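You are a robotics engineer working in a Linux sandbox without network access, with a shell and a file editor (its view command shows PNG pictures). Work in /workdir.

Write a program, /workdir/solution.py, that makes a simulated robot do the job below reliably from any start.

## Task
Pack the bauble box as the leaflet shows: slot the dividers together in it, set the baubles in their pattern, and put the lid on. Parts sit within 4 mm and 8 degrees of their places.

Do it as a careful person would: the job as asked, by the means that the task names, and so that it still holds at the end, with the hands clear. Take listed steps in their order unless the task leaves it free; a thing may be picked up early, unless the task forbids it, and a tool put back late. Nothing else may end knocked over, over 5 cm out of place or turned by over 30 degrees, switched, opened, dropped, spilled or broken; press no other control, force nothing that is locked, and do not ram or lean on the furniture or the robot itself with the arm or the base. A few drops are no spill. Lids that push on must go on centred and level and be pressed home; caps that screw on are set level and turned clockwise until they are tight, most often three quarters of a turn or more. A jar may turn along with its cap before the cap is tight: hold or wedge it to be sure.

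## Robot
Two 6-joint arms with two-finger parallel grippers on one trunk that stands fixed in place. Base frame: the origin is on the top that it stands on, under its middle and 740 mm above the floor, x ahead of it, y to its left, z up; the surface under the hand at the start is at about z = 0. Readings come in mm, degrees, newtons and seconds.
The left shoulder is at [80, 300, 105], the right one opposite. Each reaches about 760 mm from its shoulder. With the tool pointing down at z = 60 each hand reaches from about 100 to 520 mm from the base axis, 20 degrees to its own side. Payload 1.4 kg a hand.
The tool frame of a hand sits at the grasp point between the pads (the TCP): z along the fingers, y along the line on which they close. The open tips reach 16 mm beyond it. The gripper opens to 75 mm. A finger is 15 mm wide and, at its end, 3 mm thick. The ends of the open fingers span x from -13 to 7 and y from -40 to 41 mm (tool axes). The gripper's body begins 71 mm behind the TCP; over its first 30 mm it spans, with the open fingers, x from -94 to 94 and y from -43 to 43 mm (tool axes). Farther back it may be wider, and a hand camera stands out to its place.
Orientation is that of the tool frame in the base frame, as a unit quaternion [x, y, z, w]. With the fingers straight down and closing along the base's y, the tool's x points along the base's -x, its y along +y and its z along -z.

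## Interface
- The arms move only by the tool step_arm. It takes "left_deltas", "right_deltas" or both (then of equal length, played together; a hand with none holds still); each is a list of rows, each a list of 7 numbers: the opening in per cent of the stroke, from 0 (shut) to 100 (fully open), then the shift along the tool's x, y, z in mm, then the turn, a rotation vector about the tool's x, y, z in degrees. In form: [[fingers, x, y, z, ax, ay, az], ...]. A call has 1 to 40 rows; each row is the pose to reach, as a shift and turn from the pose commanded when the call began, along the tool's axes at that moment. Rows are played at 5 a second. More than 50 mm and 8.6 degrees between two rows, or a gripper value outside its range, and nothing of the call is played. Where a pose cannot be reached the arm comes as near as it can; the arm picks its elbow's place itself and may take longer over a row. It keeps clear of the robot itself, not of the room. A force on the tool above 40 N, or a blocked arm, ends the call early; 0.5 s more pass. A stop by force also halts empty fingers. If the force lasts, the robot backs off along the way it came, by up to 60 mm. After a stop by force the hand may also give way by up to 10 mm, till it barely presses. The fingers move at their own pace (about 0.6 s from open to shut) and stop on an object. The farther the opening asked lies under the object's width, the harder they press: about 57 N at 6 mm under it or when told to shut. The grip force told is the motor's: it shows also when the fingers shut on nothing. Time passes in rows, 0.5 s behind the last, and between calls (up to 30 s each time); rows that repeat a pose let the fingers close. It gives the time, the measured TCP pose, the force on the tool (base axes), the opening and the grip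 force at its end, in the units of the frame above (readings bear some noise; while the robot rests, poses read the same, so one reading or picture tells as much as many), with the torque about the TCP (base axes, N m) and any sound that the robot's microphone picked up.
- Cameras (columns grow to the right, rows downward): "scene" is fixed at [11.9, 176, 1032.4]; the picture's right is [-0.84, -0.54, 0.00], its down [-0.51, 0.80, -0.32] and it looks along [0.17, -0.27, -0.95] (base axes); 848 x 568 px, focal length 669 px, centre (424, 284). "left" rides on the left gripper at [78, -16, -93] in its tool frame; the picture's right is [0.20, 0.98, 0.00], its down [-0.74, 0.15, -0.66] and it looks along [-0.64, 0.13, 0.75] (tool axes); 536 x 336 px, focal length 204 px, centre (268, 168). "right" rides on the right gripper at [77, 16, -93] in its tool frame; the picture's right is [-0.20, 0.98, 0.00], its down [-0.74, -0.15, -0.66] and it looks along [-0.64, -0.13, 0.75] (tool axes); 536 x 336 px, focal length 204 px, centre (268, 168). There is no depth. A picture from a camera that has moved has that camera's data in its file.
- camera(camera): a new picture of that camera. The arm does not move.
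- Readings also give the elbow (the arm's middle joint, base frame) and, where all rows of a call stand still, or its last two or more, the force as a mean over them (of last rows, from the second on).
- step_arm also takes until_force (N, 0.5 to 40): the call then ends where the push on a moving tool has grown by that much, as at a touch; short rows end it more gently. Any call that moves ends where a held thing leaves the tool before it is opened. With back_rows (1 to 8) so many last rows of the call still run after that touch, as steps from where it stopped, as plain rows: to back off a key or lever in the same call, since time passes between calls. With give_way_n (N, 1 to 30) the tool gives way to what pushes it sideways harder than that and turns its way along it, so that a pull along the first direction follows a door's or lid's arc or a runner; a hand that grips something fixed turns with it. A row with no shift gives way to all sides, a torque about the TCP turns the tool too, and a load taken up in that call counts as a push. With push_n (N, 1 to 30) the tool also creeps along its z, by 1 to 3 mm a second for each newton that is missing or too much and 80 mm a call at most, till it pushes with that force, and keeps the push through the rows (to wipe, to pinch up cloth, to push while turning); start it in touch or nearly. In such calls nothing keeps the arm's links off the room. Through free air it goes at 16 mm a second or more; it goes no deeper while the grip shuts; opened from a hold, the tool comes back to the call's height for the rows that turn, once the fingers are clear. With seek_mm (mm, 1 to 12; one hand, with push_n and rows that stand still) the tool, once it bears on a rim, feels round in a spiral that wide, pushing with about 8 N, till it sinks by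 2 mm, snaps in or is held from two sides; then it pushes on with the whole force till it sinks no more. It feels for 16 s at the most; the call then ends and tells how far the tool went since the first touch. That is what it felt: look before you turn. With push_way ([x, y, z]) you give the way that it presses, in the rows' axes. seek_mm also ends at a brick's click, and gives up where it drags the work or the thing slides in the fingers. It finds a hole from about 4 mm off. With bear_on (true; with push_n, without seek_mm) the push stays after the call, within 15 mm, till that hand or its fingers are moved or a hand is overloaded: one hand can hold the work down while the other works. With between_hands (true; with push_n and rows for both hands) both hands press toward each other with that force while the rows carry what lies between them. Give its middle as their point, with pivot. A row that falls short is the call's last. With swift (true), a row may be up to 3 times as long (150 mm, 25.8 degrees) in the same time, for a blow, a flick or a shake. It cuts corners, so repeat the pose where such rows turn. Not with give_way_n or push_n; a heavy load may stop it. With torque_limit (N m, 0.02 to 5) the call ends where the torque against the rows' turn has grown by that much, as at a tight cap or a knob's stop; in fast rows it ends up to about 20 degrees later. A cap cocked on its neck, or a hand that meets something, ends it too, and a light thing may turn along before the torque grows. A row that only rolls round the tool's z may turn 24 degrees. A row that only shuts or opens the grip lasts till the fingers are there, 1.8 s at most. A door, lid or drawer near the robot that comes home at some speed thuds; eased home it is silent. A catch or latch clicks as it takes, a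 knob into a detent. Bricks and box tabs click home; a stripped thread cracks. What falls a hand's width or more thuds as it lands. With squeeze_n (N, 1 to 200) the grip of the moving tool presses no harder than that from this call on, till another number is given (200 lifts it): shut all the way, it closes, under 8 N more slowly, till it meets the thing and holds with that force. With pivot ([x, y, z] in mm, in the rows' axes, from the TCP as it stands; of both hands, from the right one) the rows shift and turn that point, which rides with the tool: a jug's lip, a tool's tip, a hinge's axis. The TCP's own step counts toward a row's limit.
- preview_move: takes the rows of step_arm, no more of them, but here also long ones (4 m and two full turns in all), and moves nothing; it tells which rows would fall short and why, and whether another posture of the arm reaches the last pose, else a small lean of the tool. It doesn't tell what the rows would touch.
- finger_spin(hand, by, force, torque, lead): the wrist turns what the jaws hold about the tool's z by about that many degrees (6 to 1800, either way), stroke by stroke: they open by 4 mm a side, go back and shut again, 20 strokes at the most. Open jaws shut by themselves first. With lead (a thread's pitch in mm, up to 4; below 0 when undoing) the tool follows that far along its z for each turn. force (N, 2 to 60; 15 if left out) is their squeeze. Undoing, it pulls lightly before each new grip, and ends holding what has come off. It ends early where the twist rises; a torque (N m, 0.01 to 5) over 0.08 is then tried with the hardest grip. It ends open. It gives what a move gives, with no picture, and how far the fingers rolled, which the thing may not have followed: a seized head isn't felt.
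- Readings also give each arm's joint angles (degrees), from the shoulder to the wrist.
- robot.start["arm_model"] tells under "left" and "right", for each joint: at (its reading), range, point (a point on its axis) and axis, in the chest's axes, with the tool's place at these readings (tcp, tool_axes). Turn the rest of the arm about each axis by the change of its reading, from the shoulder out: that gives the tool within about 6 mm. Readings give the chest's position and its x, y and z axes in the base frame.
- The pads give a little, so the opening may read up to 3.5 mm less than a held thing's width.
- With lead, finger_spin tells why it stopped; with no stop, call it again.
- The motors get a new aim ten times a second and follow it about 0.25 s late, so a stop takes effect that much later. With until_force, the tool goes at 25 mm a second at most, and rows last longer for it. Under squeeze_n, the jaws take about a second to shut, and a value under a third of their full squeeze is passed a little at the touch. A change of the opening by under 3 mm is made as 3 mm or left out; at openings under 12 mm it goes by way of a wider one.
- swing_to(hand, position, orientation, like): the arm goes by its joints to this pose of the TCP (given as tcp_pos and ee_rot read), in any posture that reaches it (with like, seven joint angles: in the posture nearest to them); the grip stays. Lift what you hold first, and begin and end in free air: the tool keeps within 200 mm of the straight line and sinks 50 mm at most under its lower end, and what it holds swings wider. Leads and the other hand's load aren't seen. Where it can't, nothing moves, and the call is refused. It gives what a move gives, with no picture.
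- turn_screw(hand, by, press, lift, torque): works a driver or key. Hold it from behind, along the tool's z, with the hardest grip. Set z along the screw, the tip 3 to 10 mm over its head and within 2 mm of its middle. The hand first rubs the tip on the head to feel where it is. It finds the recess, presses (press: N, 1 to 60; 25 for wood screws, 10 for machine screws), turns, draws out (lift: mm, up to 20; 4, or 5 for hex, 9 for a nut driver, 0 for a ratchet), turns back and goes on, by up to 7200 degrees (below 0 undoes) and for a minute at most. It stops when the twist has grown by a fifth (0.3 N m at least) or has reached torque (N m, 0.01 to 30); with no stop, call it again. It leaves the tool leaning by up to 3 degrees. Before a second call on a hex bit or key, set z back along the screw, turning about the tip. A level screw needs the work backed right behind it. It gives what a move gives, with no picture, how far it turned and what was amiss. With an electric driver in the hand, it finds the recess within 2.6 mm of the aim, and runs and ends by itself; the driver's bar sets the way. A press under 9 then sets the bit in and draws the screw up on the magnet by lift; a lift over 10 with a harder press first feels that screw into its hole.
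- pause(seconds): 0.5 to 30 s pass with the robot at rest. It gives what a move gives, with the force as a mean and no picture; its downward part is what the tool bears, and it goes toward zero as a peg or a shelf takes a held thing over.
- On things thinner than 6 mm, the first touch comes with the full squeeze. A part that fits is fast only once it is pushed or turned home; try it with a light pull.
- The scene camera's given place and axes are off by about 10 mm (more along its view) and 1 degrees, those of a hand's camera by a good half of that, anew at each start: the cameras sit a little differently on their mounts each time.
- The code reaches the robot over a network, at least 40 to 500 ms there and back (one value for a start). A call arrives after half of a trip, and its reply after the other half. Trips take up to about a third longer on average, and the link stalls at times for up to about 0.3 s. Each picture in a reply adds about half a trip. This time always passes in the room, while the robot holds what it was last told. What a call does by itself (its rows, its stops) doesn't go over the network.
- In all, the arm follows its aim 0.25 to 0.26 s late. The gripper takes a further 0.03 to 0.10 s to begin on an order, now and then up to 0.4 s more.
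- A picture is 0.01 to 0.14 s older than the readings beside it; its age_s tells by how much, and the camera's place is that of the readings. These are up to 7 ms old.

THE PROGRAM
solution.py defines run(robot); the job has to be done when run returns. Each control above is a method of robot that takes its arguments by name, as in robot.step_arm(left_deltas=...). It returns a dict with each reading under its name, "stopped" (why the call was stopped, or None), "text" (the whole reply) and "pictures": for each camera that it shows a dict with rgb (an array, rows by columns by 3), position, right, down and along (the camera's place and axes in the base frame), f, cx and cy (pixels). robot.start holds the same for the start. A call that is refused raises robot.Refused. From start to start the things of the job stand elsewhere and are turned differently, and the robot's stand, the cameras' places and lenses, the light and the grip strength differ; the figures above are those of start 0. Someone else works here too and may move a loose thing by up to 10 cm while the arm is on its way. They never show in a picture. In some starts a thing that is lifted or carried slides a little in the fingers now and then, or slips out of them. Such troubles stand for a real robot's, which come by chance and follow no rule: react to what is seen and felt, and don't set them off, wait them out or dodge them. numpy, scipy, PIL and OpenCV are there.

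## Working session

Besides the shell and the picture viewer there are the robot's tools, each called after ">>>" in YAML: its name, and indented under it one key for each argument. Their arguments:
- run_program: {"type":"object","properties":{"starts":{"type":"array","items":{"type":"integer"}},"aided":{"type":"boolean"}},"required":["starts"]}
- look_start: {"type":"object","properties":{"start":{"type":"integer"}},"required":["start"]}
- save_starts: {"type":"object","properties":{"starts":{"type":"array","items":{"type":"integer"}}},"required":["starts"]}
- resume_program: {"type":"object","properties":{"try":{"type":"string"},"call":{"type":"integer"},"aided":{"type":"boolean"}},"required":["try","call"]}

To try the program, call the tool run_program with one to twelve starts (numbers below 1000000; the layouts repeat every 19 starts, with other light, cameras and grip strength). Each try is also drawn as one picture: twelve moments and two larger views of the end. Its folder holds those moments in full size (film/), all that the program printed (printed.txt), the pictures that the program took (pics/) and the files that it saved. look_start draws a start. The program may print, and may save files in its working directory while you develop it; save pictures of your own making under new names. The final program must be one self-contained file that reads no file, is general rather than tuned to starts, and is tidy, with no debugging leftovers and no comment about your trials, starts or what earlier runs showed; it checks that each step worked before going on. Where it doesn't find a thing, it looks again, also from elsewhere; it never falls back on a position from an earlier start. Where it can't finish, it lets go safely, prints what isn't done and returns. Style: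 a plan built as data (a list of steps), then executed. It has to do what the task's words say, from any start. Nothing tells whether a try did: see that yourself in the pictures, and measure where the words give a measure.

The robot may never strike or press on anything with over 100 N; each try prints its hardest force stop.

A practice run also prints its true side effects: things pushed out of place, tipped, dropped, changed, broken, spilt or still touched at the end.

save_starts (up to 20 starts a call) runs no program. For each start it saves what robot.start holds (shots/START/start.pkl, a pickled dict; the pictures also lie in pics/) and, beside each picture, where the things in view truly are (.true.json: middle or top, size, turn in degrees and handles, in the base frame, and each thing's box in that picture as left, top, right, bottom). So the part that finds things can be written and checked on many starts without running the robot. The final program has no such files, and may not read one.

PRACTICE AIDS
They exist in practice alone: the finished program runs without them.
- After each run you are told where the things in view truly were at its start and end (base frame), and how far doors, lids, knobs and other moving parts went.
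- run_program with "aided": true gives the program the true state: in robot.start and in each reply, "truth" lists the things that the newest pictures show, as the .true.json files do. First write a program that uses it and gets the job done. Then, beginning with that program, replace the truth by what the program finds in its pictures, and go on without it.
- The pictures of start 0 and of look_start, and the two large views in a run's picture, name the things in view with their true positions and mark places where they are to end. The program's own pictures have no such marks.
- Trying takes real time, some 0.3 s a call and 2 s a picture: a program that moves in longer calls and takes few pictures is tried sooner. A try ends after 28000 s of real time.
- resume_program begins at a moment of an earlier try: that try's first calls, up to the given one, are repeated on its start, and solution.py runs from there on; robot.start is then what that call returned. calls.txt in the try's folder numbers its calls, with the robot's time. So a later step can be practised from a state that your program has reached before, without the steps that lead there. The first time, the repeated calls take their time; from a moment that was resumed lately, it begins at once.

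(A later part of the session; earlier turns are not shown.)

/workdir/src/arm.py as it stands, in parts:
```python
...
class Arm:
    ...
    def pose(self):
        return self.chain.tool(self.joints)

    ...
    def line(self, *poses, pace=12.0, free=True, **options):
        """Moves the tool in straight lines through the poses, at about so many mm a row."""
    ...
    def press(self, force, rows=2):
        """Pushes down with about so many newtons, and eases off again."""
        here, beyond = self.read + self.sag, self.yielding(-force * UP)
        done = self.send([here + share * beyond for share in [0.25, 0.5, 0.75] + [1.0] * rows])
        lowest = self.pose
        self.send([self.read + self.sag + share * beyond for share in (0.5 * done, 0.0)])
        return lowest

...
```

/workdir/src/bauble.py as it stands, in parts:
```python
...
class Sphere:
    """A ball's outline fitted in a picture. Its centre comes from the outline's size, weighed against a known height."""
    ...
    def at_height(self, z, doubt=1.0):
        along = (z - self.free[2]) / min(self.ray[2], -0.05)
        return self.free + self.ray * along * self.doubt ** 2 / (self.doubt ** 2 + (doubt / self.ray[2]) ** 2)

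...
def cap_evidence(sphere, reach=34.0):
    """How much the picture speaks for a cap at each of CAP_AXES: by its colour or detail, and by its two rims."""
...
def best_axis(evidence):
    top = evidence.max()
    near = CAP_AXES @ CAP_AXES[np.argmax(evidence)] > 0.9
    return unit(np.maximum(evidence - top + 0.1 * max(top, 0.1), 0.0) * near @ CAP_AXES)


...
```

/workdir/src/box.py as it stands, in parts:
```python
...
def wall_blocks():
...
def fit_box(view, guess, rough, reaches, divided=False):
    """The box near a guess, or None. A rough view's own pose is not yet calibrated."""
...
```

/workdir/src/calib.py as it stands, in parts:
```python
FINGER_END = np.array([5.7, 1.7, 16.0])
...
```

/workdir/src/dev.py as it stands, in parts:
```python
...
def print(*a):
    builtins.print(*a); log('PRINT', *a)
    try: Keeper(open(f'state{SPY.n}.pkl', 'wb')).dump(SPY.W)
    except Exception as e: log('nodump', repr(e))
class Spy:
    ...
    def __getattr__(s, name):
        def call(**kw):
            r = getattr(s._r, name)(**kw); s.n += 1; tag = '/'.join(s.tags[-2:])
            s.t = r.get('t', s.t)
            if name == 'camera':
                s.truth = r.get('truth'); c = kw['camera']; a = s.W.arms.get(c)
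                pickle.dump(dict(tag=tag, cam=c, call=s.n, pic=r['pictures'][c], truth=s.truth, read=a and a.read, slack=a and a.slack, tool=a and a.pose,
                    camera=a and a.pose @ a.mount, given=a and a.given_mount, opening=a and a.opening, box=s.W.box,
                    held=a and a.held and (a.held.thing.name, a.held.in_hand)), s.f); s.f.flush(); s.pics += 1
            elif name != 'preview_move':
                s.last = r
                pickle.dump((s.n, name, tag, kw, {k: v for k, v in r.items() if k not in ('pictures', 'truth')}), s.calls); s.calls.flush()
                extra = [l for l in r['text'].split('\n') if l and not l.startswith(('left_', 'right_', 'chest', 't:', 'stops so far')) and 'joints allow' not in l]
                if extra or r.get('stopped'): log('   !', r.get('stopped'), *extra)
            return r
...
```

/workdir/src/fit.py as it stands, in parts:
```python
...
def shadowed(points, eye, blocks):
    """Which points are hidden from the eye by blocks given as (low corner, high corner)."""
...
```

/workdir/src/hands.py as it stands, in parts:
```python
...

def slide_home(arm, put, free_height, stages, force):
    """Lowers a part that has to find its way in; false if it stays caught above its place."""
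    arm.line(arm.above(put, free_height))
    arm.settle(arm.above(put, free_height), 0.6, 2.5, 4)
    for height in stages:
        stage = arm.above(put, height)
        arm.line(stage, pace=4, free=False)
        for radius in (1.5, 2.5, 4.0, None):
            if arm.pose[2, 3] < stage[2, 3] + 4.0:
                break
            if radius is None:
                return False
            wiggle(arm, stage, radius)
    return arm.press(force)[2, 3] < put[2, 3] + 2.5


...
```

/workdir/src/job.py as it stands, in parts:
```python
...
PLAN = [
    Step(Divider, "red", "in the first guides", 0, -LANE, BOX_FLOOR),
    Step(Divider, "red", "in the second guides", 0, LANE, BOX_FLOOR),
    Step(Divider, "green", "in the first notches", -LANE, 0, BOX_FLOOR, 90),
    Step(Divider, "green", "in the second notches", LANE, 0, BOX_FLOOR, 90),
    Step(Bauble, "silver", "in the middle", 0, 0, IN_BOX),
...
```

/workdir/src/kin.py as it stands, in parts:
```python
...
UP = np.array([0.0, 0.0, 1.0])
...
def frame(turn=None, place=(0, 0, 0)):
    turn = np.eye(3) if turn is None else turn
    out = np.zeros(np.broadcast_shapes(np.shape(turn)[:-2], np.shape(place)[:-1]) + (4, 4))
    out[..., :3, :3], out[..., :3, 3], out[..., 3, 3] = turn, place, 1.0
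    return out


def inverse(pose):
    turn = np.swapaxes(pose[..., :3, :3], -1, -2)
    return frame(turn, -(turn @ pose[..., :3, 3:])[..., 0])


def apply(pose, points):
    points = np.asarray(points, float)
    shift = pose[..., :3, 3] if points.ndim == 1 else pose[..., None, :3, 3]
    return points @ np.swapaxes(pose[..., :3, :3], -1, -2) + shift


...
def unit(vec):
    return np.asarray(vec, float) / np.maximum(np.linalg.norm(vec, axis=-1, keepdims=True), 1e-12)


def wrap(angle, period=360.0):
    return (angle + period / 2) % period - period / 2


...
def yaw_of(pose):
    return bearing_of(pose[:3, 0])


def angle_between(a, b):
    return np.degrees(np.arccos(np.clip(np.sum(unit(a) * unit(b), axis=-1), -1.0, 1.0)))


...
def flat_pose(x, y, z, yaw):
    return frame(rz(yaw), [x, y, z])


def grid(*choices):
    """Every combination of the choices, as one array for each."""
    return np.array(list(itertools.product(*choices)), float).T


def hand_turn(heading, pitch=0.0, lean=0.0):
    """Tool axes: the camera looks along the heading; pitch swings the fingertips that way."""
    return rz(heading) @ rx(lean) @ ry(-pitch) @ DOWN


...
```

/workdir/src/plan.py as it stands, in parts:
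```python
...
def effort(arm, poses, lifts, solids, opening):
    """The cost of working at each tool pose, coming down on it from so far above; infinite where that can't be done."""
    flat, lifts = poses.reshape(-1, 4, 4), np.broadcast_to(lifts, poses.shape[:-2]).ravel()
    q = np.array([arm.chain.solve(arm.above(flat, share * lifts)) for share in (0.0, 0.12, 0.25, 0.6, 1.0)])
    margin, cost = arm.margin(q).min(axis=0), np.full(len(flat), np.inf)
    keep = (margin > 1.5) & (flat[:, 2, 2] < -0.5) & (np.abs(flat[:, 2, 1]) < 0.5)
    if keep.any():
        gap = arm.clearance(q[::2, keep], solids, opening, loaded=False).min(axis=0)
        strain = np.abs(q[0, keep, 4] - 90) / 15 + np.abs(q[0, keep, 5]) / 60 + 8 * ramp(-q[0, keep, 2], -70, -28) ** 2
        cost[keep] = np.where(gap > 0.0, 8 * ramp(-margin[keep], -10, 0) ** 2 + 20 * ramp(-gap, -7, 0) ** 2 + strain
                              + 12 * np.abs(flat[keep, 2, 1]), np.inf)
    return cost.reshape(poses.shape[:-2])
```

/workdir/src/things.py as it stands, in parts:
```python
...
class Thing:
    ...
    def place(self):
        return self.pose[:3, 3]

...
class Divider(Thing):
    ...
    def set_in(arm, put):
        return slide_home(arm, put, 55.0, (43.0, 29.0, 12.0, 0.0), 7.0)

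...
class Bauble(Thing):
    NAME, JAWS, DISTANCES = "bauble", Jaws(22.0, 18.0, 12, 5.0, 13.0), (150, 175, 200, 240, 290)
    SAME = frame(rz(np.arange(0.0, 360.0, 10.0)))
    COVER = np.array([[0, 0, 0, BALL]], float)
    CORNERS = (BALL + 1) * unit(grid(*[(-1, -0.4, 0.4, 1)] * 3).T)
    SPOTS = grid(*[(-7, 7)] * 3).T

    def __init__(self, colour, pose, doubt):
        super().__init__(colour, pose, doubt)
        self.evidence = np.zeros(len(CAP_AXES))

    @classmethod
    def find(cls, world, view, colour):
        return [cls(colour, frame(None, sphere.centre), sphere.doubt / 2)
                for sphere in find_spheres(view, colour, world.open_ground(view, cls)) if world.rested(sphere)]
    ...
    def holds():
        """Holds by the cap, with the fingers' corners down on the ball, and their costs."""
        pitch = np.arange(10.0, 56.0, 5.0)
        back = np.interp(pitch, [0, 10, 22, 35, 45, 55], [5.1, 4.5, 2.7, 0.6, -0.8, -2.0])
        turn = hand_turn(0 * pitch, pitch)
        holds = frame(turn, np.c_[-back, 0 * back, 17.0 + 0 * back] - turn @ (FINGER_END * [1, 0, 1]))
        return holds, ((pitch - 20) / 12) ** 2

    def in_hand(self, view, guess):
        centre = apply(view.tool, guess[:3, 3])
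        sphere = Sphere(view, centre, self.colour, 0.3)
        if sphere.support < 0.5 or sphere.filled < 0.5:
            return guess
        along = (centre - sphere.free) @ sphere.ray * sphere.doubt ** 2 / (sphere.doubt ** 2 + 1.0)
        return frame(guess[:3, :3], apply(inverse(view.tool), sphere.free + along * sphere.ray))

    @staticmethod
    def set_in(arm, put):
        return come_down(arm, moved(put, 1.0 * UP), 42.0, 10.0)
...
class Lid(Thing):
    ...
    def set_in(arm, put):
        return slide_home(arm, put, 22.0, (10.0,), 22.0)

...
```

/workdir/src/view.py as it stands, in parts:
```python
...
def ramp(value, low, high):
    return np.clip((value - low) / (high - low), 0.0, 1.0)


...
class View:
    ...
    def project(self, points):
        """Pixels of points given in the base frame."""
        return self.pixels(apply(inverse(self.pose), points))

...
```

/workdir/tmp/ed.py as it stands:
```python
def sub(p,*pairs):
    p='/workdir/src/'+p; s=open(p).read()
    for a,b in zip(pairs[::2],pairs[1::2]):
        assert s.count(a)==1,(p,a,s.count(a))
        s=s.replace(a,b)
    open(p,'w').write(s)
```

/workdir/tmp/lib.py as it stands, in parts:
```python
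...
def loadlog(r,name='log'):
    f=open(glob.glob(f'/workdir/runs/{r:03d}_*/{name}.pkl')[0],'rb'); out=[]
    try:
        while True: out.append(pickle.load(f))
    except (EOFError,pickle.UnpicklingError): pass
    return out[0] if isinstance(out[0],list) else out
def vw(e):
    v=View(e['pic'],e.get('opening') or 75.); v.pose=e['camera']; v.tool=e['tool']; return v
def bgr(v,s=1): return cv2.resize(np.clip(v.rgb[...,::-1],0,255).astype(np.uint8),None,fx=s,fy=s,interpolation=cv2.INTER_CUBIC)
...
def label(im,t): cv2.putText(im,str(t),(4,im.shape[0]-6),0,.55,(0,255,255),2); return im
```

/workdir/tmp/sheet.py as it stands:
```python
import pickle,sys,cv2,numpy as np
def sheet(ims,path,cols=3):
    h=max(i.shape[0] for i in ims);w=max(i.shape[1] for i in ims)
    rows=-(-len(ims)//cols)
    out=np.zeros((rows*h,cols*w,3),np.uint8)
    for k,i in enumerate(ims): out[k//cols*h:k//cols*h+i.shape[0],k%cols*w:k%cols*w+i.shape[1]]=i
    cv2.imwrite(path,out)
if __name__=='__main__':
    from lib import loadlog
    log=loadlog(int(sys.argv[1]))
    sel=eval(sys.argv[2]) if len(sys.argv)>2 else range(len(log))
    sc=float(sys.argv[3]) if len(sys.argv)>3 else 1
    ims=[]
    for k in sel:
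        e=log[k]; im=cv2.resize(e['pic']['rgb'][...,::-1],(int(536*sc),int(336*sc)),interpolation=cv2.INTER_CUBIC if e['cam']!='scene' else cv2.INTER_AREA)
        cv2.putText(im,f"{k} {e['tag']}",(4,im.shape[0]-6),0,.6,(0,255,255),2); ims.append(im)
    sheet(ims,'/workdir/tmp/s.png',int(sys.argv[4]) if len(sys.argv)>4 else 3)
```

```bash
cd /workdir/tmp && cat ed.py && python3 - <<'E'
from ed import sub
sub('things.py',
"""        back = np.interp(pitch, [0, 10, 22, 35, 45, 55], [5.1, 4.5, 2.7, 0.6, -0.8, -2.0])
        turn = hand_turn(0 * pitch, pitch)
        holds = frame(turn, np.c_[-back, 0 * back, 17.0 + 0 * back] - turn @ (FINGER_END * [1, 0, 1]))
        return holds, ((pitch - 20) / 12) ** 2
""",
"""        back = np.interp(pitch, [10, 22, 35, 45, 55], [4.8, 4.2, 3.2, 2.0, 0.6])
        turn = hand_turn(0 * pitch, pitch)
        holds = frame(turn, np.c_[-back, 0 * back, 17.3 + 0 * back] - turn @ (FINGER_END * [1, 0, 1]))
        return holds, ((pitch - 18) / 9) ** 2
""",
"""        along = (centre - sphere.free) @ sphere.ray * sphere.doubt ** 2 / (sphere.doubt ** 2 + 1.0)
        return frame""",
"""        along = (centre - sphere.free) @ sphere.ray * sphere.doubt ** 2 / (sphere.doubt ** 2 + 1.0)
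        if view.opening < self.JAWS.most:
            spoke = sphere.free + along * sphere.ray - apply(view.tool, FINGER_END * [1, 0, 1])
            along += 0.3 * np.clip((self.UNDER_FINGERS - np.linalg.norm(spoke)) / max(unit(spoke) @ sphere.ray, 0.4), -3, 3)
        return frame""",
"""    SPOTS = grid(*[(-7, 7)] * 3).T
""","""    SPOTS, UNDER_FINGERS = grid(*[(-7, 7)] * 3).T, 19.8
""",
"""        return slide_home(arm, put, 55.0, (43.0, 29.0, 12.0, 0.0), 7.0)""",
"""        return slide_home(arm, put, 55.0, (43.0, 29.0, 10.0), 7.0, 7.0)""",
"""        return slide_home(arm, put, 22.0, (10.0,), 22.0)""",
"""        return slide_home(arm, put, 22.0, (10.0,), 22.0, 4.0)""")
sub('hands.py',
"""def slide_home(arm, put, free_height, stages, force):""","""def slide_home(arm, put, free_height, stages, force, slack):""",
"""    return arm.press(force)[2, 3] < put[2, 3] + 2.5""",
"""    arm.line(put, pace=4, free=False)
    return arm.press(force)[2, 3] < put[2, 3] + slack""")
sub('plan.py',
"""+ 8 * ramp(-q[0, keep, 2], -70, -28) ** 2
""","""+ 8 * ramp(-q[0, keep, 2], -70, -28) ** 2
        strain += 3 * ramp(np.linalg.norm((flat[keep, :3, 3] - arm.chain.base)[:, :2], axis=1), 400, 560)
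""")
sub('dev.py', "'stops so far'))", "'stops so far', 'head pan'))")
E
grep -n "opening" ../src/view.py; grep -v "head pan" ../runs/021_start3/dev.txt | tail -12 | cut -c1-200; grep -h -A3 "STEP red bauble in the fourth" ../runs/021_start*/dev.txt >/dev/null; grep -h -B2 -A1 "slide_home" ../runs/021_start[479]/dev.txt | grep -E "press" | cut -c1-120
```

```text
def sub(p,*pairs):
    p='/workdir/src/'+p; s=open(p).read()
    for a,b in zip(pairs[::2],pairs[1::2]):
        assert s.count(a)==1,(p,a,s.count(a))
        s=s.replace(a,b)
    open(p,'w').write(s)
21:    def __init__(self, picture, opening=75.0):
23:        self.pose, self.opening = picture_pose(picture), opening
93:            hand = (rows > -62) & (np.abs(columns) < 62 + 1.2 * self.opening + 0.85 * rows)
 662.5 #432 p98      down [-0.  -0.2 -1. ]
 664.6 #435 p99     held open 22.7 [ 4.1  0.  36.8] | est-true [ 0.2 -0.   1.1] tilt 1/0 dyaw 0.6 
 668.0 #436 p99   pick None left the pink lid cost 4 rel 11 open 22.7 [-19.3  -1.  102.2  69.2  86.1 -20.6]
 670.9 #438 p100     held open 22.7 [ 3.9 -0.2 38.1] | est-true [ 0.3 -1.1  1.1] tilt 6/6 dyaw -0.4 
 670.9 #438 p100     box [392.6  50.5  -1.3] yaw 119.0 tilt 0.1 lanes 1.7 ([390.0, 53.0, 27.0], -61.0)
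 670.9 #438 p100   over True [34.4 34.  58.5 72.4 92.2 13.4]
 676.8 #442 p100       press [386.8  53.5  74.3] after [387.6  52.2  75.2]
 676.8 #442 p100   slide_home True
 681.4 #446 p101     refit True [389.4  51.9  38.8] | est-true [ 0.5 -2.   1.8] tilt 0/0 dyaw -0.2 
 681.4 #446 p101   sits True [2.1 2.6 1.4 0.9] SLOT| est-true [ 1. -1.  0.] tilt 0/0 dyaw 0.0
 681.4 #446 p101 STEP pink lid on the box True
 684.6 #447 p101 PRINT not done: []
 113.2 #48 p13       press [355.  216.8  40.3] after [355.3 217.   40.8]
 162.5 #74 p18       press [313.3 194.5  45.8] after [313.7 194.6  46.1]
 213.1 #103 p23       press [342.8 171.6  35.6] after [343.5 171.9  36. ]
 260.4 #128 p28       press [330.  216.4  38.6] after [330.9 216.3  39. ]
 831.0 #443 p96       press [336.8 195.   73.4] after [337.2 195.1  75.7]
  84.0 #46 p13       press [307.3 151.2  42.4] after [307.7 151.   43.1]
 122.5 #73 p18       press [301.1 105.5  41.7] after [301.1 105.2  42.2]
 166.1 #100 p23       press [336.7 115.6  43.9] after [337.2 116.   45.8]
 203.1 #127 p28       press [291.6 122.8  41.7] after [292.1 123.2  43.9]
 649.6 #421 p91       press [314.9 127.   72.6] after [315.1 126.5  74.9]
  88.7 #46 p13       press [288.7 161.7  44.9] after [288.9 161.9  45.5]
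 123.8 #69 p18       press [250.1 136.2  44.4] after [250.5 136.2  44.9]
 164.5 #96 p23       press [285.2 114.   41. ] after [284.9 114.5  41.8]
 204.4 #123 p28       press [261.4 153.1  39.5] after [261.2 153.9  40.2]
 600.3 #401 p92       press [276.5 138.3  74.9] after [276.4 138.   76.8]
```

```bash
cd /workdir && cat src/view.py src/fit.py
```

```text
CELL = 3.0
MAP = np.stack(np.meshgrid(np.arange(-30.0, 650.0, CELL), np.arange(-650.0, 750.0, CELL), indexing="ij"), axis=2)


def ramp(value, low, high):
    return np.clip((value - low) / (high - low), 0.0, 1.0)


def picture_pose(picture):
    axes = np.column_stack([picture["right"], picture["down"], picture["along"]])
    return frame(Rotation.from_matrix(axes).as_matrix(), picture["position"])


class View:
    """One picture, balanced on the table's colour, with its camera."""

    TABLE = np.array([0.87, 1.0, 0.93])

    def __init__(self, picture, opening=75.0):
        raw = np.asarray(picture["rgb"], np.float32)
        self.pose, self.opening = picture_pose(picture), opening
        self.f = float(picture["f"])
        self.centre = np.array([picture["cx"] - 0.5, picture["cy"] - 0.5])
        self.height, self.width = raw.shape[:2]
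        self.rgb = raw * self.find_balance(raw).astype(np.float32)
        self.soft = cv2.GaussianBlur(self.rgb, (0, 0), 0.7)
        r, g, b = np.moveaxis(self.soft + 6.0, 2, 0)
        self.warm, self.blue, self.top = np.log(r / g), np.log(b / g), self.soft.max(axis=2)
        self.table = (np.hypot(self.warm + 0.135, self.blue + 0.07) < 0.075) & (self.top > 45)
        self.level = float(np.percentile(g[self.table], 70)) if self.table.sum() > 500 else 180.0
        self.grey, self.rosy = self.rgb @ np.float32([0.4, 0.5, 0.1]), self.rgb @ np.float32([0.5, -1.0, 0.5])
        self.maps = {}

    def shade(self, name):
        """How much each pixel looks like the named colour, from 0 to 1."""
        if name not in self.maps:
            warm, blue, light = self.warm, self.blue, self.top / self.level
            self.maps[name] = {
                "red": lambda: ramp(warm, 0.55, 0.95) * ramp(blue, -0.9, -0.6),
                "green": lambda: ramp(-warm, 0.25, 0.45) * ramp(-blue, 0.15, 0.35),
                "gold": lambda: ramp(-blue, 0.6, 0.9) * ramp(-warm, -0.9, -0.65) * ramp(warm, -0.25, -0.1),
                "silver": lambda: ramp(light, 0.36, 0.48) * ramp(blue, -0.085, -0.045) * ramp(warm, -0.115, -0.075)
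                * ramp(-warm, -0.14, -0.08) * ramp(-blue, -0.16, -0.1),
                "wood": lambda: ramp(warm, 0.0, 0.05) * ramp(-warm, -0.35, -0.25) * ramp(-blue, 0.14, 0.2)
                * ramp(blue, -0.65, -0.5),
                "pink": lambda: ramp(warm, 0.2, 0.32) * ramp(-warm, -1.0, -0.8) * ramp(blue, 0.02, 0.1),
                "pale": lambda: ramp(light, 0.55, 0.8) * ramp(blue, -0.26, -0.18) * ramp(warm, -0.11, -0.04)
                * ramp(-warm, -0.3, -0.2),
                "plain": lambda: ramp(light, 0.25, 0.4) * ramp(blue, -0.24, -0.17) * ramp(warm, -0.09, -0.03)
                * ramp(-warm, -0.3, -0.2),
                "black": lambda: ramp(-light, -0.5, -0.38) * ramp(-np.hypot(warm, blue), -0.55, -0.4),
            }[name]().astype(np.float32)
        return self.maps[name]

    @classmethod
    def find_balance(cls, raw):
        small = cv2.resize(raw, None, fx=0.25, fy=0.25, interpolation=cv2.INTER_AREA).reshape(-1, 3)
        small = small[(small[:, 1] > 80) & (small.max(axis=1) < 245)] + 1.0
        tint = np.log(small[:, [0, 2]] / small[:, [1]])
        tint = tint[(tint[:, 0] < -0.03) & (tint[:, 0] + tint[:, 1] < -0.17) & (tint[:, 1] > -0.4)]
        if len(tint) < 100:
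            return np.ones(3)
        mode = np.median(tint, axis=0)
        for reach in (0.1, 0.06, 0.04):
            near = np.linalg.norm(tint - mode, axis=1) < reach
            mode = tint[near].mean(axis=0) if near.any() else mode
        return cls.TABLE / np.exp([mode[0], 0.0, mode[1]])

    def pixels(self, points):
        """Pixels of points given in the camera's frame."""
        points = np.asarray(points, float)
        return self.centre + self.f * points[..., :2] / np.maximum(points[..., 2:], 0.01)

    def rays(self, pixels):
        flat = (np.asarray(pixels, float) - self.centre) / self.f
        rays = np.concatenate([flat, np.ones_like(flat[..., :1])], axis=-1)
        return rays / np.linalg.norm(rays, axis=-1, keepdims=True)

    def inside(self, pixels, border=2.0):
        return ((pixels[..., 0] > border) & (pixels[..., 0] < self.width - 1 - border)
                & (pixels[..., 1] > border) & (pixels[..., 1] < self.height - 1 - border))

    def project(self, points):
        """Pixels of points given in the base frame."""
        return self.pixels(apply(inverse(self.pose), points))

    def covered(self):
        """Where the hand hides the view."""
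        if "covered" not in self.maps:
            rows, columns = np.indices(self.top.shape) - self.centre[::-1, None, None]
            hand = (rows > -62) & (np.abs(columns) < 62 + 1.2 * self.opening + 0.85 * rows)
            _, labels = cv2.connectedComponents(np.uint8(hand & (self.shade("black") > 0.5)))
            rooted = np.isin(labels, labels[-3:, 150:-150]) & (labels > 0)
            self.maps["covered"] = cv2.dilate(rooted.astype(np.float32), np.ones((5, 5), np.uint8))
        return self.maps["covered"]

    def hide(self, points):
        """Counts what lies behind a convex thing, or a stack of them, given by its corners, as hidden too."""
        for corners in np.reshape(points, (-1,) + points.shape[-2:]):
            outline = cv2.convexHull(np.int32(np.clip(self.project(corners), -2000, 2000)))
            cv2.polylines(cv2.fillConvexPoly(self.covered(), outline, 1.0), [outline], True, 1.0, 5)

    def clear(self, pixels):
        return self.inside(pixels) & (sample(self.covered(), pixels) < 0.5)

    def from_above(self, image, z):
        """An image laid out on the level plane at height z, on the cells of MAP, and where it is in sight."""
        seen = apply(inverse(self.pose), np.concatenate([MAP, np.full(MAP.shape[:2] + (1,), z)], axis=2))
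        pixels = self.pixels(seen)
        steep = self.pose[2, 3] - z > 0.42 * np.linalg.norm(seen, axis=2)
        sight = (seen[..., 2] > 20) & steep & self.clear(pixels)
        return sample(image, pixels) * sight, sight.astype(np.float32)

    def on_plane(self, pixels, z):
        rays = self.rays(pixels) @ self.pose[:3, :3].T
        return self.pose[:3, 3] + rays * (z - self.pose[2, 3]) / np.minimum(rays[..., 2:], -0.02)


def sample(image, pixels):
    """Bilinear samples of an image at an array of pixels."""
    flat = np.asarray(pixels, np.float32).reshape(-1, 2)
    padded = np.zeros((-(-max(len(flat), 1) // 512) * 512, 2), np.float32)
    padded[:len(flat)] = flat
    out = cv2.remap(image, padded.reshape(-1, 512, 2), None, cv2.INTER_LINEAR, borderMode=cv2.BORDER_REPLICATE)
    return out.reshape((-1,) + image.shape[2:])[:len(flat)].reshape(np.shape(pixels)[:-1] + image.shape[2:])


class Edge:
    """A straight edge of a model; its colour lies on the side opposite to 'out'."""

    def __init__(self, a, b, out, colour, brighter, weight=1.0, spacing=3.0):
        self.a, self.b, self.out = np.array(a, float), np.array(b, float), np.array(out, float)
        self.colour, self.brighter, self.weight, self.spacing = colour, brighter, weight, spacing


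def shadowed(points, eye, blocks):
    """Which points are hidden from the eye by blocks given as (low corner, high corner)."""
    if not len(blocks):
        return np.zeros(len(points), bool)
    blocks = np.asarray(blocks, float)
    way = (points - eye)[:, None, :]
    way = np.where(np.abs(way) < 1e-6, 1e-6, way)
    first, second = (blocks[:, 0] + 0.15 - eye) / way, (blocks[:, 1] - 0.15 - eye) / way
    enter, leave = np.minimum(first, second).max(axis=2), np.maximum(first, second).min(axis=2)
    return ((enter < leave) & (enter < 1.0) & (leave > 0.0)).any(axis=1)


def edge_samples(view, pose, edge, blocks=(), covered=None):
    """Model points along an edge that are in sight, with their pixels and outward normals."""
    ends = apply(pose, [edge.a, edge.b])
    if ends[:, 2].max() < 25.0:
        return None
    length = np.linalg.norm(np.diff(view.pixels(np.c_[ends[:, :2], np.maximum(ends[:, 2], 25.0)]), axis=0))
    count = int(np.clip(length / edge.spacing, 2, 60))
    points = edge.a + np.outer((np.arange(count) + 0.5) / count, edge.b - edge.a)
    seen = apply(pose, points)
    pixels = view.pixels(seen)
    keep = (seen[:, 2] > 25.0) & view.inside(pixels) & ~shadowed(points, inverse(pose)[:3, 3], blocks)
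    if covered is not None:
        keep &= sample(covered, pixels) < 0.3
    if keep.sum() < 2 or length < 3.0:
        return None
    points, pixels = points[keep], pixels[keep]
    along = unit(pixels[-1] - pixels[0])
    normal = np.array([-along[1], along[0]])
    outward = view.pixels(apply(pose, points[len(points) // 2] + 0.1 * edge.out)) - pixels[len(points) // 2]
    return points, pixels, normal * (1.0 if normal @ outward > 0 else -1.0)


def edge_response(view, edge, pixels, normal, reach):
    """Strength of the wanted edge at each offset along the normal."""
    offsets = np.arange(-reach - 1.5, reach + 1.51, 0.5)
    spots = pixels[:, None, :] + offsets[None, :, None] * normal
    along = np.array([normal[1], -normal[0]])
    image = view.rosy if edge.colour == "pink" else view.grey
    grey = sum(sample(image, spots + k * along) for k in (-1.0, 0.0, 1.0)) / 3.0
    step = (grey[:, 1:-5] + grey[:, 2:-4] - grey[:, 4:-2] - grey[:, 5:-1]) / (2.0 * view.level)
    step = step * edge.brighter if edge.brighter else np.abs(step)
    shade = sample(view.shade(edge.colour), spots)
    gate = np.maximum(shade[:, :-6], shade[:, 1:-5])
    gate = cv2.dilate(gate, np.ones((1, 3), np.uint8))
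    gate = gate * view.inside(spots[:, 3:-3], 1.0)
    return offsets[3:-3], step, gate


def match_edges(view, pose, edges, reach, blocks=(), covered=None, whole=False):
    """Finds the edges in the picture: rows of model point, normal, target offset, weight and edge number."""
    rows, looked = [], np.zeros(len(edges))
    for number, edge in enumerate(edges):
        found = edge_samples(view, pose, edge, blocks, covered)
        if found is None:
            continue
        points, pixels, normal = found
        looked[number] = len(points)
        offsets, step, gate = edge_response(view, edge, pixels, normal, reach)
        score = np.maximum(step, 0.0) * gate
        index = np.arange(len(points))
        if whole and len(points) >= 6:
            ends = np.arange(0, len(offsets), 2)
            share = np.linalg.norm(pixels - pixels[0], axis=1) / np.linalg.norm(pixels[-1] - pixels[0])
            path = np.rint(ends[:, None, None] * (1 - share) + ends[None, :, None] * share).astype(int)
            total = np.minimum(cv2.dilate(score, np.ones((1, 3), np.uint8)), 0.2)[index, path].sum(axis=2)
            total *= 1.0 - 0.15 * (offsets[ends, None] ** 2 + offsets[None, ends] ** 2) / reach ** 2
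            line = path[np.unravel_index(np.argmax(total), total.shape)]
            score = score * (np.abs(np.arange(len(offsets)) - line[:, None]) <= 3)
        best = np.argmax(np.sqrt(score) * (1.0 - 0.5 * (offsets / reach) ** 2), axis=1)
        best = np.clip(best, 1, len(offsets) - 2)
        for _ in range(2):
            best = np.clip(best + np.argmax(step[index[:, None], best[:, None] + [-1, 0, 1]], axis=1) - 1,
                           1, len(offsets) - 2)
        before, peak, after = (step[index, best + k] for k in (-1, 0, 1))
        good = (score[index, best] > 0.03) & (peak >= before) & (peak >= after)
        shift = offsets[best] + 0.25 * (after - before) / np.maximum(2 * peak - before - after, 1e-6)
        weight = edge.weight * np.minimum(score[index, best] / 0.1, 1.0)
        rows.append(np.c_[points, np.tile(normal, (len(points), 1)), pixels @ normal + shift, weight,
                          np.full(len(points), number)][good])
    return (np.vstack(rows) if rows else np.zeros((0, 8))), looked


def misses(view, pose, rows):
    return np.sum(view.pixels(apply(pose, rows[:, :3])) * rows[:, 3:5], axis=1) - rows[:, 5]


def solve_pose(view, pose, rows, prior, spread, scale):
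    """Robust least squares for the model's pose in the camera; also gives its covariance."""
    stiff = np.diag(1.0 / np.asarray(spread, float) ** 2)
    total = stiff
    for tolerance in (4 * scale, 2 * scale, scale, scale, scale):
        miss = misses(view, pose, rows)
        seen = apply(pose, rows[:, :3])
        slope = np.c_[rows[:, 3:5], -np.sum(rows[:, 3:5] * seen[:, :2], axis=1) / seen[:, 2]]
        slope = (slope * view.f / seen[:, 2:]) @ pose[:3, :3]
        jacobian = np.c_[np.radians(np.cross(rows[:, :3], slope)), slope]
        weight = 2.0 * rows[:, 6] / (1.0 + (miss / tolerance) ** 2) ** 2
        total = jacobian.T @ (jacobian * weight[:, None]) + stiff
        pose = pose @ twist(-np.linalg.solve(total, jacobian.T @ (weight * miss) + stiff @ offset_from(prior, pose)))
    return pose, np.linalg.inv(total)


class Fit:
    """A model's pose in a camera, and how well the picture bears it out."""

    def __init__(self, view, pose, edges, spread, reaches, covered=None, blocks=(), prior=None):
        prior = pose if prior is None else prior
        for reach in reaches:
            wanted = edges(pose) if callable(edges) else edges
            rows, looked = match_edges(view, pose, wanted, reach, blocks, covered, whole=reach > 3)
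            pose, self.covariance = solve_pose(view, pose, rows, prior, spread, 0.5 + 0.12 * reach)
        self.view, self.pose, self.rows, self.looked = view, pose, rows, looked
        self.good = np.abs(misses(view, pose, rows)) < 0.9
        self.hits = np.bincount(rows[self.good, 7].astype(int), minlength=len(looked))
        self.support = self.hits.sum() / max(looked.sum(), 1.0)
        self.place = view.pose @ pose
```

```bash
cd /workdir/tmp && cat > t64.py <<'E'
from lib import *
out=[]
for s in (3,4,5,6,7,9,11,2):
    L=loadlog(2100+s); k=0; cur=None
    for i,e in enumerate(L):
        if e['tag'].endswith('bring_over') and e['held'] and 'bauble' in e['held'][0]: cur=e['held'][0].split()[1]
        elif e['tag'].endswith('sits') and cur:
            v=vw(e); fit=fit_box(v,e['box'],False,(10,5,3,2),True)
            if fit is None: continue
            box=fit.place; step=PLAN[4+k]; k+=1; col=cur; cur=None
            blocks=wall_blocks()+[[apply(st.place,Divider.CORNERS).min(0),apply(st.place,Divider.CORNERS).max(0)] for st in PLAN[:4]]
            back=inverse(box); hid=lambda p: shadowed(apply(back,p),apply(back,v.pose[:3,3]),blocks)
            c=apply(box,step.place[:3,3])
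            B=[t for t in e['truth'] if t['name']=='bauble box'][0]; yaw=yaw_of(box); tb=flat_pose(*B['centre'][:2],0,yaw+wrap(B['yaw']-yaw,90))
            t=min([t for t in e['truth'] if 'bauble' in t['name'] and 'box' not in t['name']],key=lambda t:np.linalg.norm(t['centre']-c))
            true=apply(inverse(tb),t['centre'])[:2]-step.place[:2,3]
            sp=Sphere(v,c,col,0.3,hidden=hid); m=apply(back,sp.at_height(c[2],0.0))[:2]-step.place[:2,3]
            sp0=Sphere(v,c,col); sp0.centre=c; ev=cap_evidence(sp0,16.0); cap=(best_axis(ev)@box[:3,:3])[:2]*21.5
            out.append((col,true,m,cap,sp.sight,sp.support))
            print(s,col.ljust(6),'true',true,'sphere',m-true,f'{sp.sight:.2f} {sp.support:.2f} {sp.filled:.2f}','cap',cap-true,f'{ev.max():.1f} ang {angle_between(sp.ray,-UP):.0f}')
for col in ('silver','gold','red'):
    o=[x for x in out if x[0]==col]
    print(col,np.sqrt(np.mean([(x[2]-x[1])**2 for x in o],0)),np.sqrt(np.mean([(x[3]-x[1])**2 for x in o],0)),np.sqrt(np.mean([((x[3]+x[2])/2-x[1])**2 for x in o],0)))
E
python3 t64.py
```

```text
3 silver true [0.48 0.87] sphere [-2.04 -1.67] 1.00 0.63 0.46 cap [-15.94 -13.81] 0.0 ang 4
3 gold   true [ 0.4  -1.12] sphere [ 0.78 -0.32] 1.00 0.47 0.95 cap [0.73 0.19] 2.7 ang 4
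3 gold   true [ 1.03 -1.83] sphere [0.37 3.38] 1.00 0.52 0.93 cap [ 0.07 -0.38] 2.4 ang 5
3 gold   true [ 1.25 -2.08] sphere [-2.98  0.54] 1.00 0.52 0.95 cap [0.42 0.4 ] 2.2 ang 5
3 gold   true [0.82 3.1 ] sphere [-0.19 -2.67] 1.00 0.60 0.91 cap [ 0.08 -0.16] 2.4 ang 4
3 red    true [ 0.16 -1.11] sphere [0.99 0.16] 0.57 1.00 0.92 cap [0.6  0.41] 3.4 ang 4
3 red    true [-1.12  0.26] sphere [0.16 0.24] 1.00 1.00 0.94 cap [0.01 0.21] 3.1 ang 4
3 red    true [ 0.23 -0.25] sphere [-0.06  0.19] 0.68 1.00 0.94 cap [ 0.14 -0.41] 3.3 ang 4
3 red    true [2.09 1.49] sphere [0.47 0.62] 1.00 0.92 0.88 cap [ 0.28 -0.27] 3.4 ang 4
4 silver true [-0.89  0.45] sphere [2.4 1.2] 1.00 0.50 0.47 cap [0.42 0.35] 2.8 ang 4
4 gold   true [-0.04 -0.36] sphere [1.53 2.17] 1.00 0.52 0.82 cap [-0.04  0.73] 2.9 ang 4
4 gold   true [ 0.36 -0.04] sphere [0.01 2.44] 1.00 0.53 0.96 cap [0.38 0.93] 2.4 ang 4
4 gold   true [-0.85  0.81] sphere [-2.87 -0.34] 1.00 0.65 0.97 cap [0.92 0.1 ] 2.5 ang 5
4 gold   true [0.1  0.93] sphere [ 0.17 -3.04] 0.93 0.36 0.94 cap [0.97 0.81] 2.7 ang 16
4 red    true [-1.03 -0.84] sphere [-0.33  0.25] 1.00 0.78 0.97 cap [0.06 0.28] 3.4 ang 5
4 red    true [-0.49  0.77] sphere [-0.76 -0.33] 1.00 0.82 0.87 cap [-0.98 -0.29] 3.1 ang 15
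4 red    true [ 0.58 -0.05] sphere [-0.01 -0.01] 1.00 0.77 0.87 cap [-0.56 -0.34] 3.2 ang 15
4 red    true [-0.4  -0.31] sphere [-0.    0.65] 1.00 0.82 0.93 cap [ 0.3  -0.21] 3.0 ang 5
5 silver true [0. 0.] sphere [ 0.41 -0.5 ] 1.00 0.87 0.49 cap [ 0.65 -0.65] 2.5 ang 4
5 gold   true [-0.86  1.64] sphere [ 1.21 -0.37] 1.00 0.50 0.90 cap [ 1.06 -0.04] 2.8 ang 5
5 gold   true [ 0.35 -0.61] sphere [-0.56  1.21] 1.00 0.38 1.00 cap [0.57 0.11] 2.6 ang 4
5 gold   true [-1.5  1.1] sphere [-0.03 -0.68] 1.00 0.50 0.85 cap [ 0.6 -0.2] 3.1 ang 5
5 gold   true [-0.35  0.61] sphere [ 1.08 -0.95] 1.00 0.48 0.88 cap [1.38 0.  ] 2.7 ang 5
5 red    true [-0.38  0.03] sphere [ 0.45 -0.4 ] 1.00 0.72 0.96 cap [ 0.57 -0.15] 3.4 ang 5
5 red    true [-0.28  1.6 ] sphere [ 0.35 -0.57] 1.00 0.78 0.87 cap [0.34 0.04] 3.7 ang 5
5 red    true [ 1.5 -0.9] sphere [0.53 0.34] 1.00 0.70 0.94 cap [0.67 0.05] 3.6 ang 5
5 red    true [-0.96  0.26] sphere [0.3  0.29] 0.57 0.82 0.99 cap [ 0.94 -0.11] 3.5 ang 4
6 silver true [ 0.17 -0.98] sphere [-0.5   2.57] 1.00 0.53 0.53 cap [0.33 0.16] 1.1 ang 4
6 gold   true [-0.14 -0.88] sphere [3.22 1.06] 1.00 0.55 0.93 cap [0.7 0.4] 2.5 ang 4
6 gold   true [ 0.06 -1.29] sphere [0.47 2.76] 1.00 0.53 0.93 cap [-0.33  0.66] 2.9 ang 4
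6 gold   true [-0.5  -1.27] sphere [-1.31  0.61] 1.00 0.48 0.96 cap [0.35 0.79] 2.6 ang 4
6 gold   true [0.11 0.31] sphere [ 0.71 -2.41] 1.00 0.55 0.93 cap [-0.06  0.48] 2.7 ang 5
6 red    true [-0.94  2.75] sphere [ 0.53 -0.47] 1.00 0.87 0.98 cap [ 0.49 -0.46] 3.1 ang 3
6 red    true [0.84 1.72] sphere [ 0.24 -0.54] 1.00 0.83 0.99 cap [ 0.41 -0.59] 3.6 ang 4
6 red    true [-0.1   3.15] sphere [ 0.54 -0.38] 1.00 0.80 0.93 cap [ 0.57 -1.25] 3.4 ang 5
6 red    true [-1.53  2.21] sphere [ 0.91 -0.61] 1.00 0.83 0.90 cap [ 1.16 -1.3 ] 3.6 ang 4
7 silver true [-1.16  0.81] sphere [-0.31 -0.82] 1.00 0.88 0.49 cap [-0.47 -0.75] 2.9 ang 5
7 gold   true [-0.31  0.11] sphere [0.18 1.88] 1.00 0.47 0.86 cap [ 0.11 -0.67] 2.5 ang 5
7 gold   true [-0.28  0.68] sphere [-0.09  2.73] 1.00 0.55 0.95 cap [ 0.15 -0.08] 3.0 ang 5
7 gold   true [ 0.31 -0.11] sphere [-1.86 -0.66] 1.00 0.45 0.88 cap [-0.9   0.53] 2.4 ang 4
7 gold   true [0.11 0.31] sphere [ 0.43 -3.39] 1.00 0.52 0.91 cap [ 1.1  -0.31] 2.3 ang 5
7 red    true [0.39 0.96] sphere [-0.12 -0.65] 1.00 0.85 0.96 cap [-0.19 -0.03] 3.5 ang 5
7 red    true [-0.96  0.39] sphere [-0.04 -0.21] 1.00 0.92 0.94 cap [-0.19  0.51] 3.5 ang 5
7 red    true [ 0.59 -0.78] sphere [-0.43  0.41] 1.00 0.90 0.98 cap [-0.82  0.58] 3.3 ang 5
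7 red    true [0.78 0.59] sphere [0.2  0.13] 1.00 0.98 0.94 cap [ 0.42 -0.49] 3.8 ang 4
9 silver true [-0.54 -0.84] sphere [2.44 2.55] 1.00 0.32 0.51 cap [ 0.26 -0.5 ] 1.4 ang 4
9 gold   true [-0.13  0.56] sphere [2.11 0.15] 1.00 0.45 0.86 cap [-0.17  0.21] 2.4 ang 4
9 gold   true [-0.56 -0.13] sphere [-0.03  1.46] 1.00 0.53 0.99 cap [ 0.29 -0.44] 2.6 ang 5
9 gold   true [-0.16  0.82] sphere [-2.91 -0.64] 1.00 0.35 0.93 cap [ 0.61 -0.09] 2.8 ang 5
9 gold   true [ 1.4  -0.41] sphere [-0.72 -3.45] 1.00 0.43 0.92 cap [-0.39 -0.03] 2.3 ang 5
9 red    true [-0.7   0.43] sphere [ 0.18 -0.15] 1.00 0.82 0.98 cap [ 0.36 -0.01] 3.7 ang 4
9 red    true [-0.43 -0.7 ] sphere [ 0.05 -0.58] 1.00 0.87 0.95 cap [ 0.03 -0.59] 3.6 ang 5
9 red    true [1.79 1.24] sphere [ 0.27 -0.28] 1.00 0.65 0.95 cap [-0.07 -0.7 ] 3.0 ang 5
9 red    true [-0.41  1.24] sphere [-0.49 -0.28] 1.00 0.75 0.89 cap [-0.36 -1.09] 3.5 ang 4
11 silver true [-0.26  0.97] sphere [-0.58  0.32] 1.00 0.78 0.46 cap [-0.66  0.52] 3.2 ang 4
11 gold   true [-0.43  0.06] sphere [2.16 0.77] 1.00 0.53 0.89 cap [-0.09  0.92] 3.0 ang 5
11 gold   true [-0.06 -0.43] sphere [0.07 2.06] 1.00 0.43 0.98 cap [-0.17  0.52] 2.7 ang 4
11 gold   true [0.17 0.91] sphere [-1.05 -0.06] 1.00 0.70 0.95 cap [ 0.19 -0.05] 1.5 ang 3
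11 gold   true [ 0.31 -0.54] sphere [-1.14 -1.88] 1.00 0.45 0.93 cap [-0.93 -0.34] 3.2 ang 4
11 red    true [1.45 0.15] sphere [-0.85 -0.57] 1.00 0.92 0.99 cap [-0.51 -0.43] 3.8 ang 4
11 red    true [-0.85  0.22] sphere [ 0.85 -0.46] 1.00 0.77 0.99 cap [ 0.43 -0.3 ] 3.5 ang 4
11 red    true [-0.22 -0.85] sphere [0.51 0.76] 1.00 0.85 0.95 cap [0.91 0.48] 3.2 ang 5
11 red    true [-0.11 -0.48] sphere [0.09 0.55] 1.00 0.77 0.90 cap [-0.12 -0.23] 3.5 ang 5
2 silver true [-0.75 -2.11] sphere [-1.6   2.69] 1.00 0.35 0.48 cap [ 1.29 -0.03] 1.9 ang 5
2 gold   true [-0.73  0.64] sphere [3.43 0.51] 1.00 0.45 0.94 cap [0.37 1.36] 2.4 ang 5
2 gold   true [-1.51 -1.85] sphere [1.04 2.38] 1.00 0.40 0.94 cap [0.76 0.66] 2.4 ang 4
2 gold   true [-0.14 -1.76] sphere [-1.79  0.64] 1.00 0.48 0.95 cap [-0.39  1.73] 1.9 ang 4
2 gold   true [-0.47  1.6 ] sphere [ 1.2  -2.49] 1.00 0.55 0.94 cap [-0.04 -0.03] 2.1 ang 4
2 red    true [-1.5  0.9] sphere [ 1.07 -1.09] 1.00 0.77 0.95 cap [ 1.01 -1.5 ] 3.2 ang 4
2 red    true [-0.15  0.61] sphere [ 0.55 -0.46] 1.00 0.82 0.99 cap [ 0.33 -0.23] 3.7 ang 3
2 red    true [-0.73  0.84] sphere [ 0.41 -0.03] 1.00 0.75 0.89 cap [ 0.6 -0.8] 3.9 ang 5
2 red    true [0.03 0.38] sphere [ 0.29 -0.68] 1.00 0.85 0.90 cap [ 0.62 -1.46] 3.7 ang 5
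silver [1.55 1.79] [5.67 4.9 ] [3.27 2.88]
gold [1.56 1.9 ] [0.6 0.6] [0.88 1.05]
red [0.5  0.48] [0.56 0.64] [0.51 0.5 ]
```

```bash
cd /workdir/tmp && cat > t65.py <<'E'
from lib import *
ims=[]
for s in (3,6,9,2,4):
    L=loadlog(2100+s); n=0
    for i,e in enumerate(L):
        if e['tag'].endswith('bring_over') and e['held'] and 'silver' in e['held'][0]:
            for j in (i+1,i+2):
                f=L[j]
                if not f['tag'].endswith('sits'): continue
                v=vw(f); c=apply(f['box'],[0,0,40]); p=v.project(c).astype(int)
                im=bgr(v)[p[1]-30:p[1]+30,p[0]-30:p[0]+30]; im=cv2.resize(im,None,fx=5,fy=5,interpolation=cv2.INTER_CUBIC); ims.append(label(im,f'{s}/{j}'))
                print(s,j,v.rgb[p[1],p[0]],-v.blue[p[1],p[0]],v.warm[p[1],p[0]])
while len(ims)%4: ims.append(ims[0]*0)
cv2.imwrite('s.png',np.vstack([np.hstack(ims[k:k+4]) for k in range(0,len(ims),4)]))
E
python3 t65.py
```

```text
3 36 [208.96 165.    89.63] 0.5447631 0.21598943
3 37 [243.14 201.   107.37] 0.6190334 0.19157016
6 43 [251.5  222.   156.77] 0.390816 0.1505172
6 44 [173.26 127.    39.83] 0.69152105 0.23620288
9 33 [218.07 182.   127.51] 0.36566728 0.18063128
9 34 [194.78 158.   101.53] 0.4064204 0.19319938
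2 40 [252.34 212.   146.18] 0.37877014 0.17160328
4 33 [230.38 193.   121.94] 0.49204898 0.18591377
```

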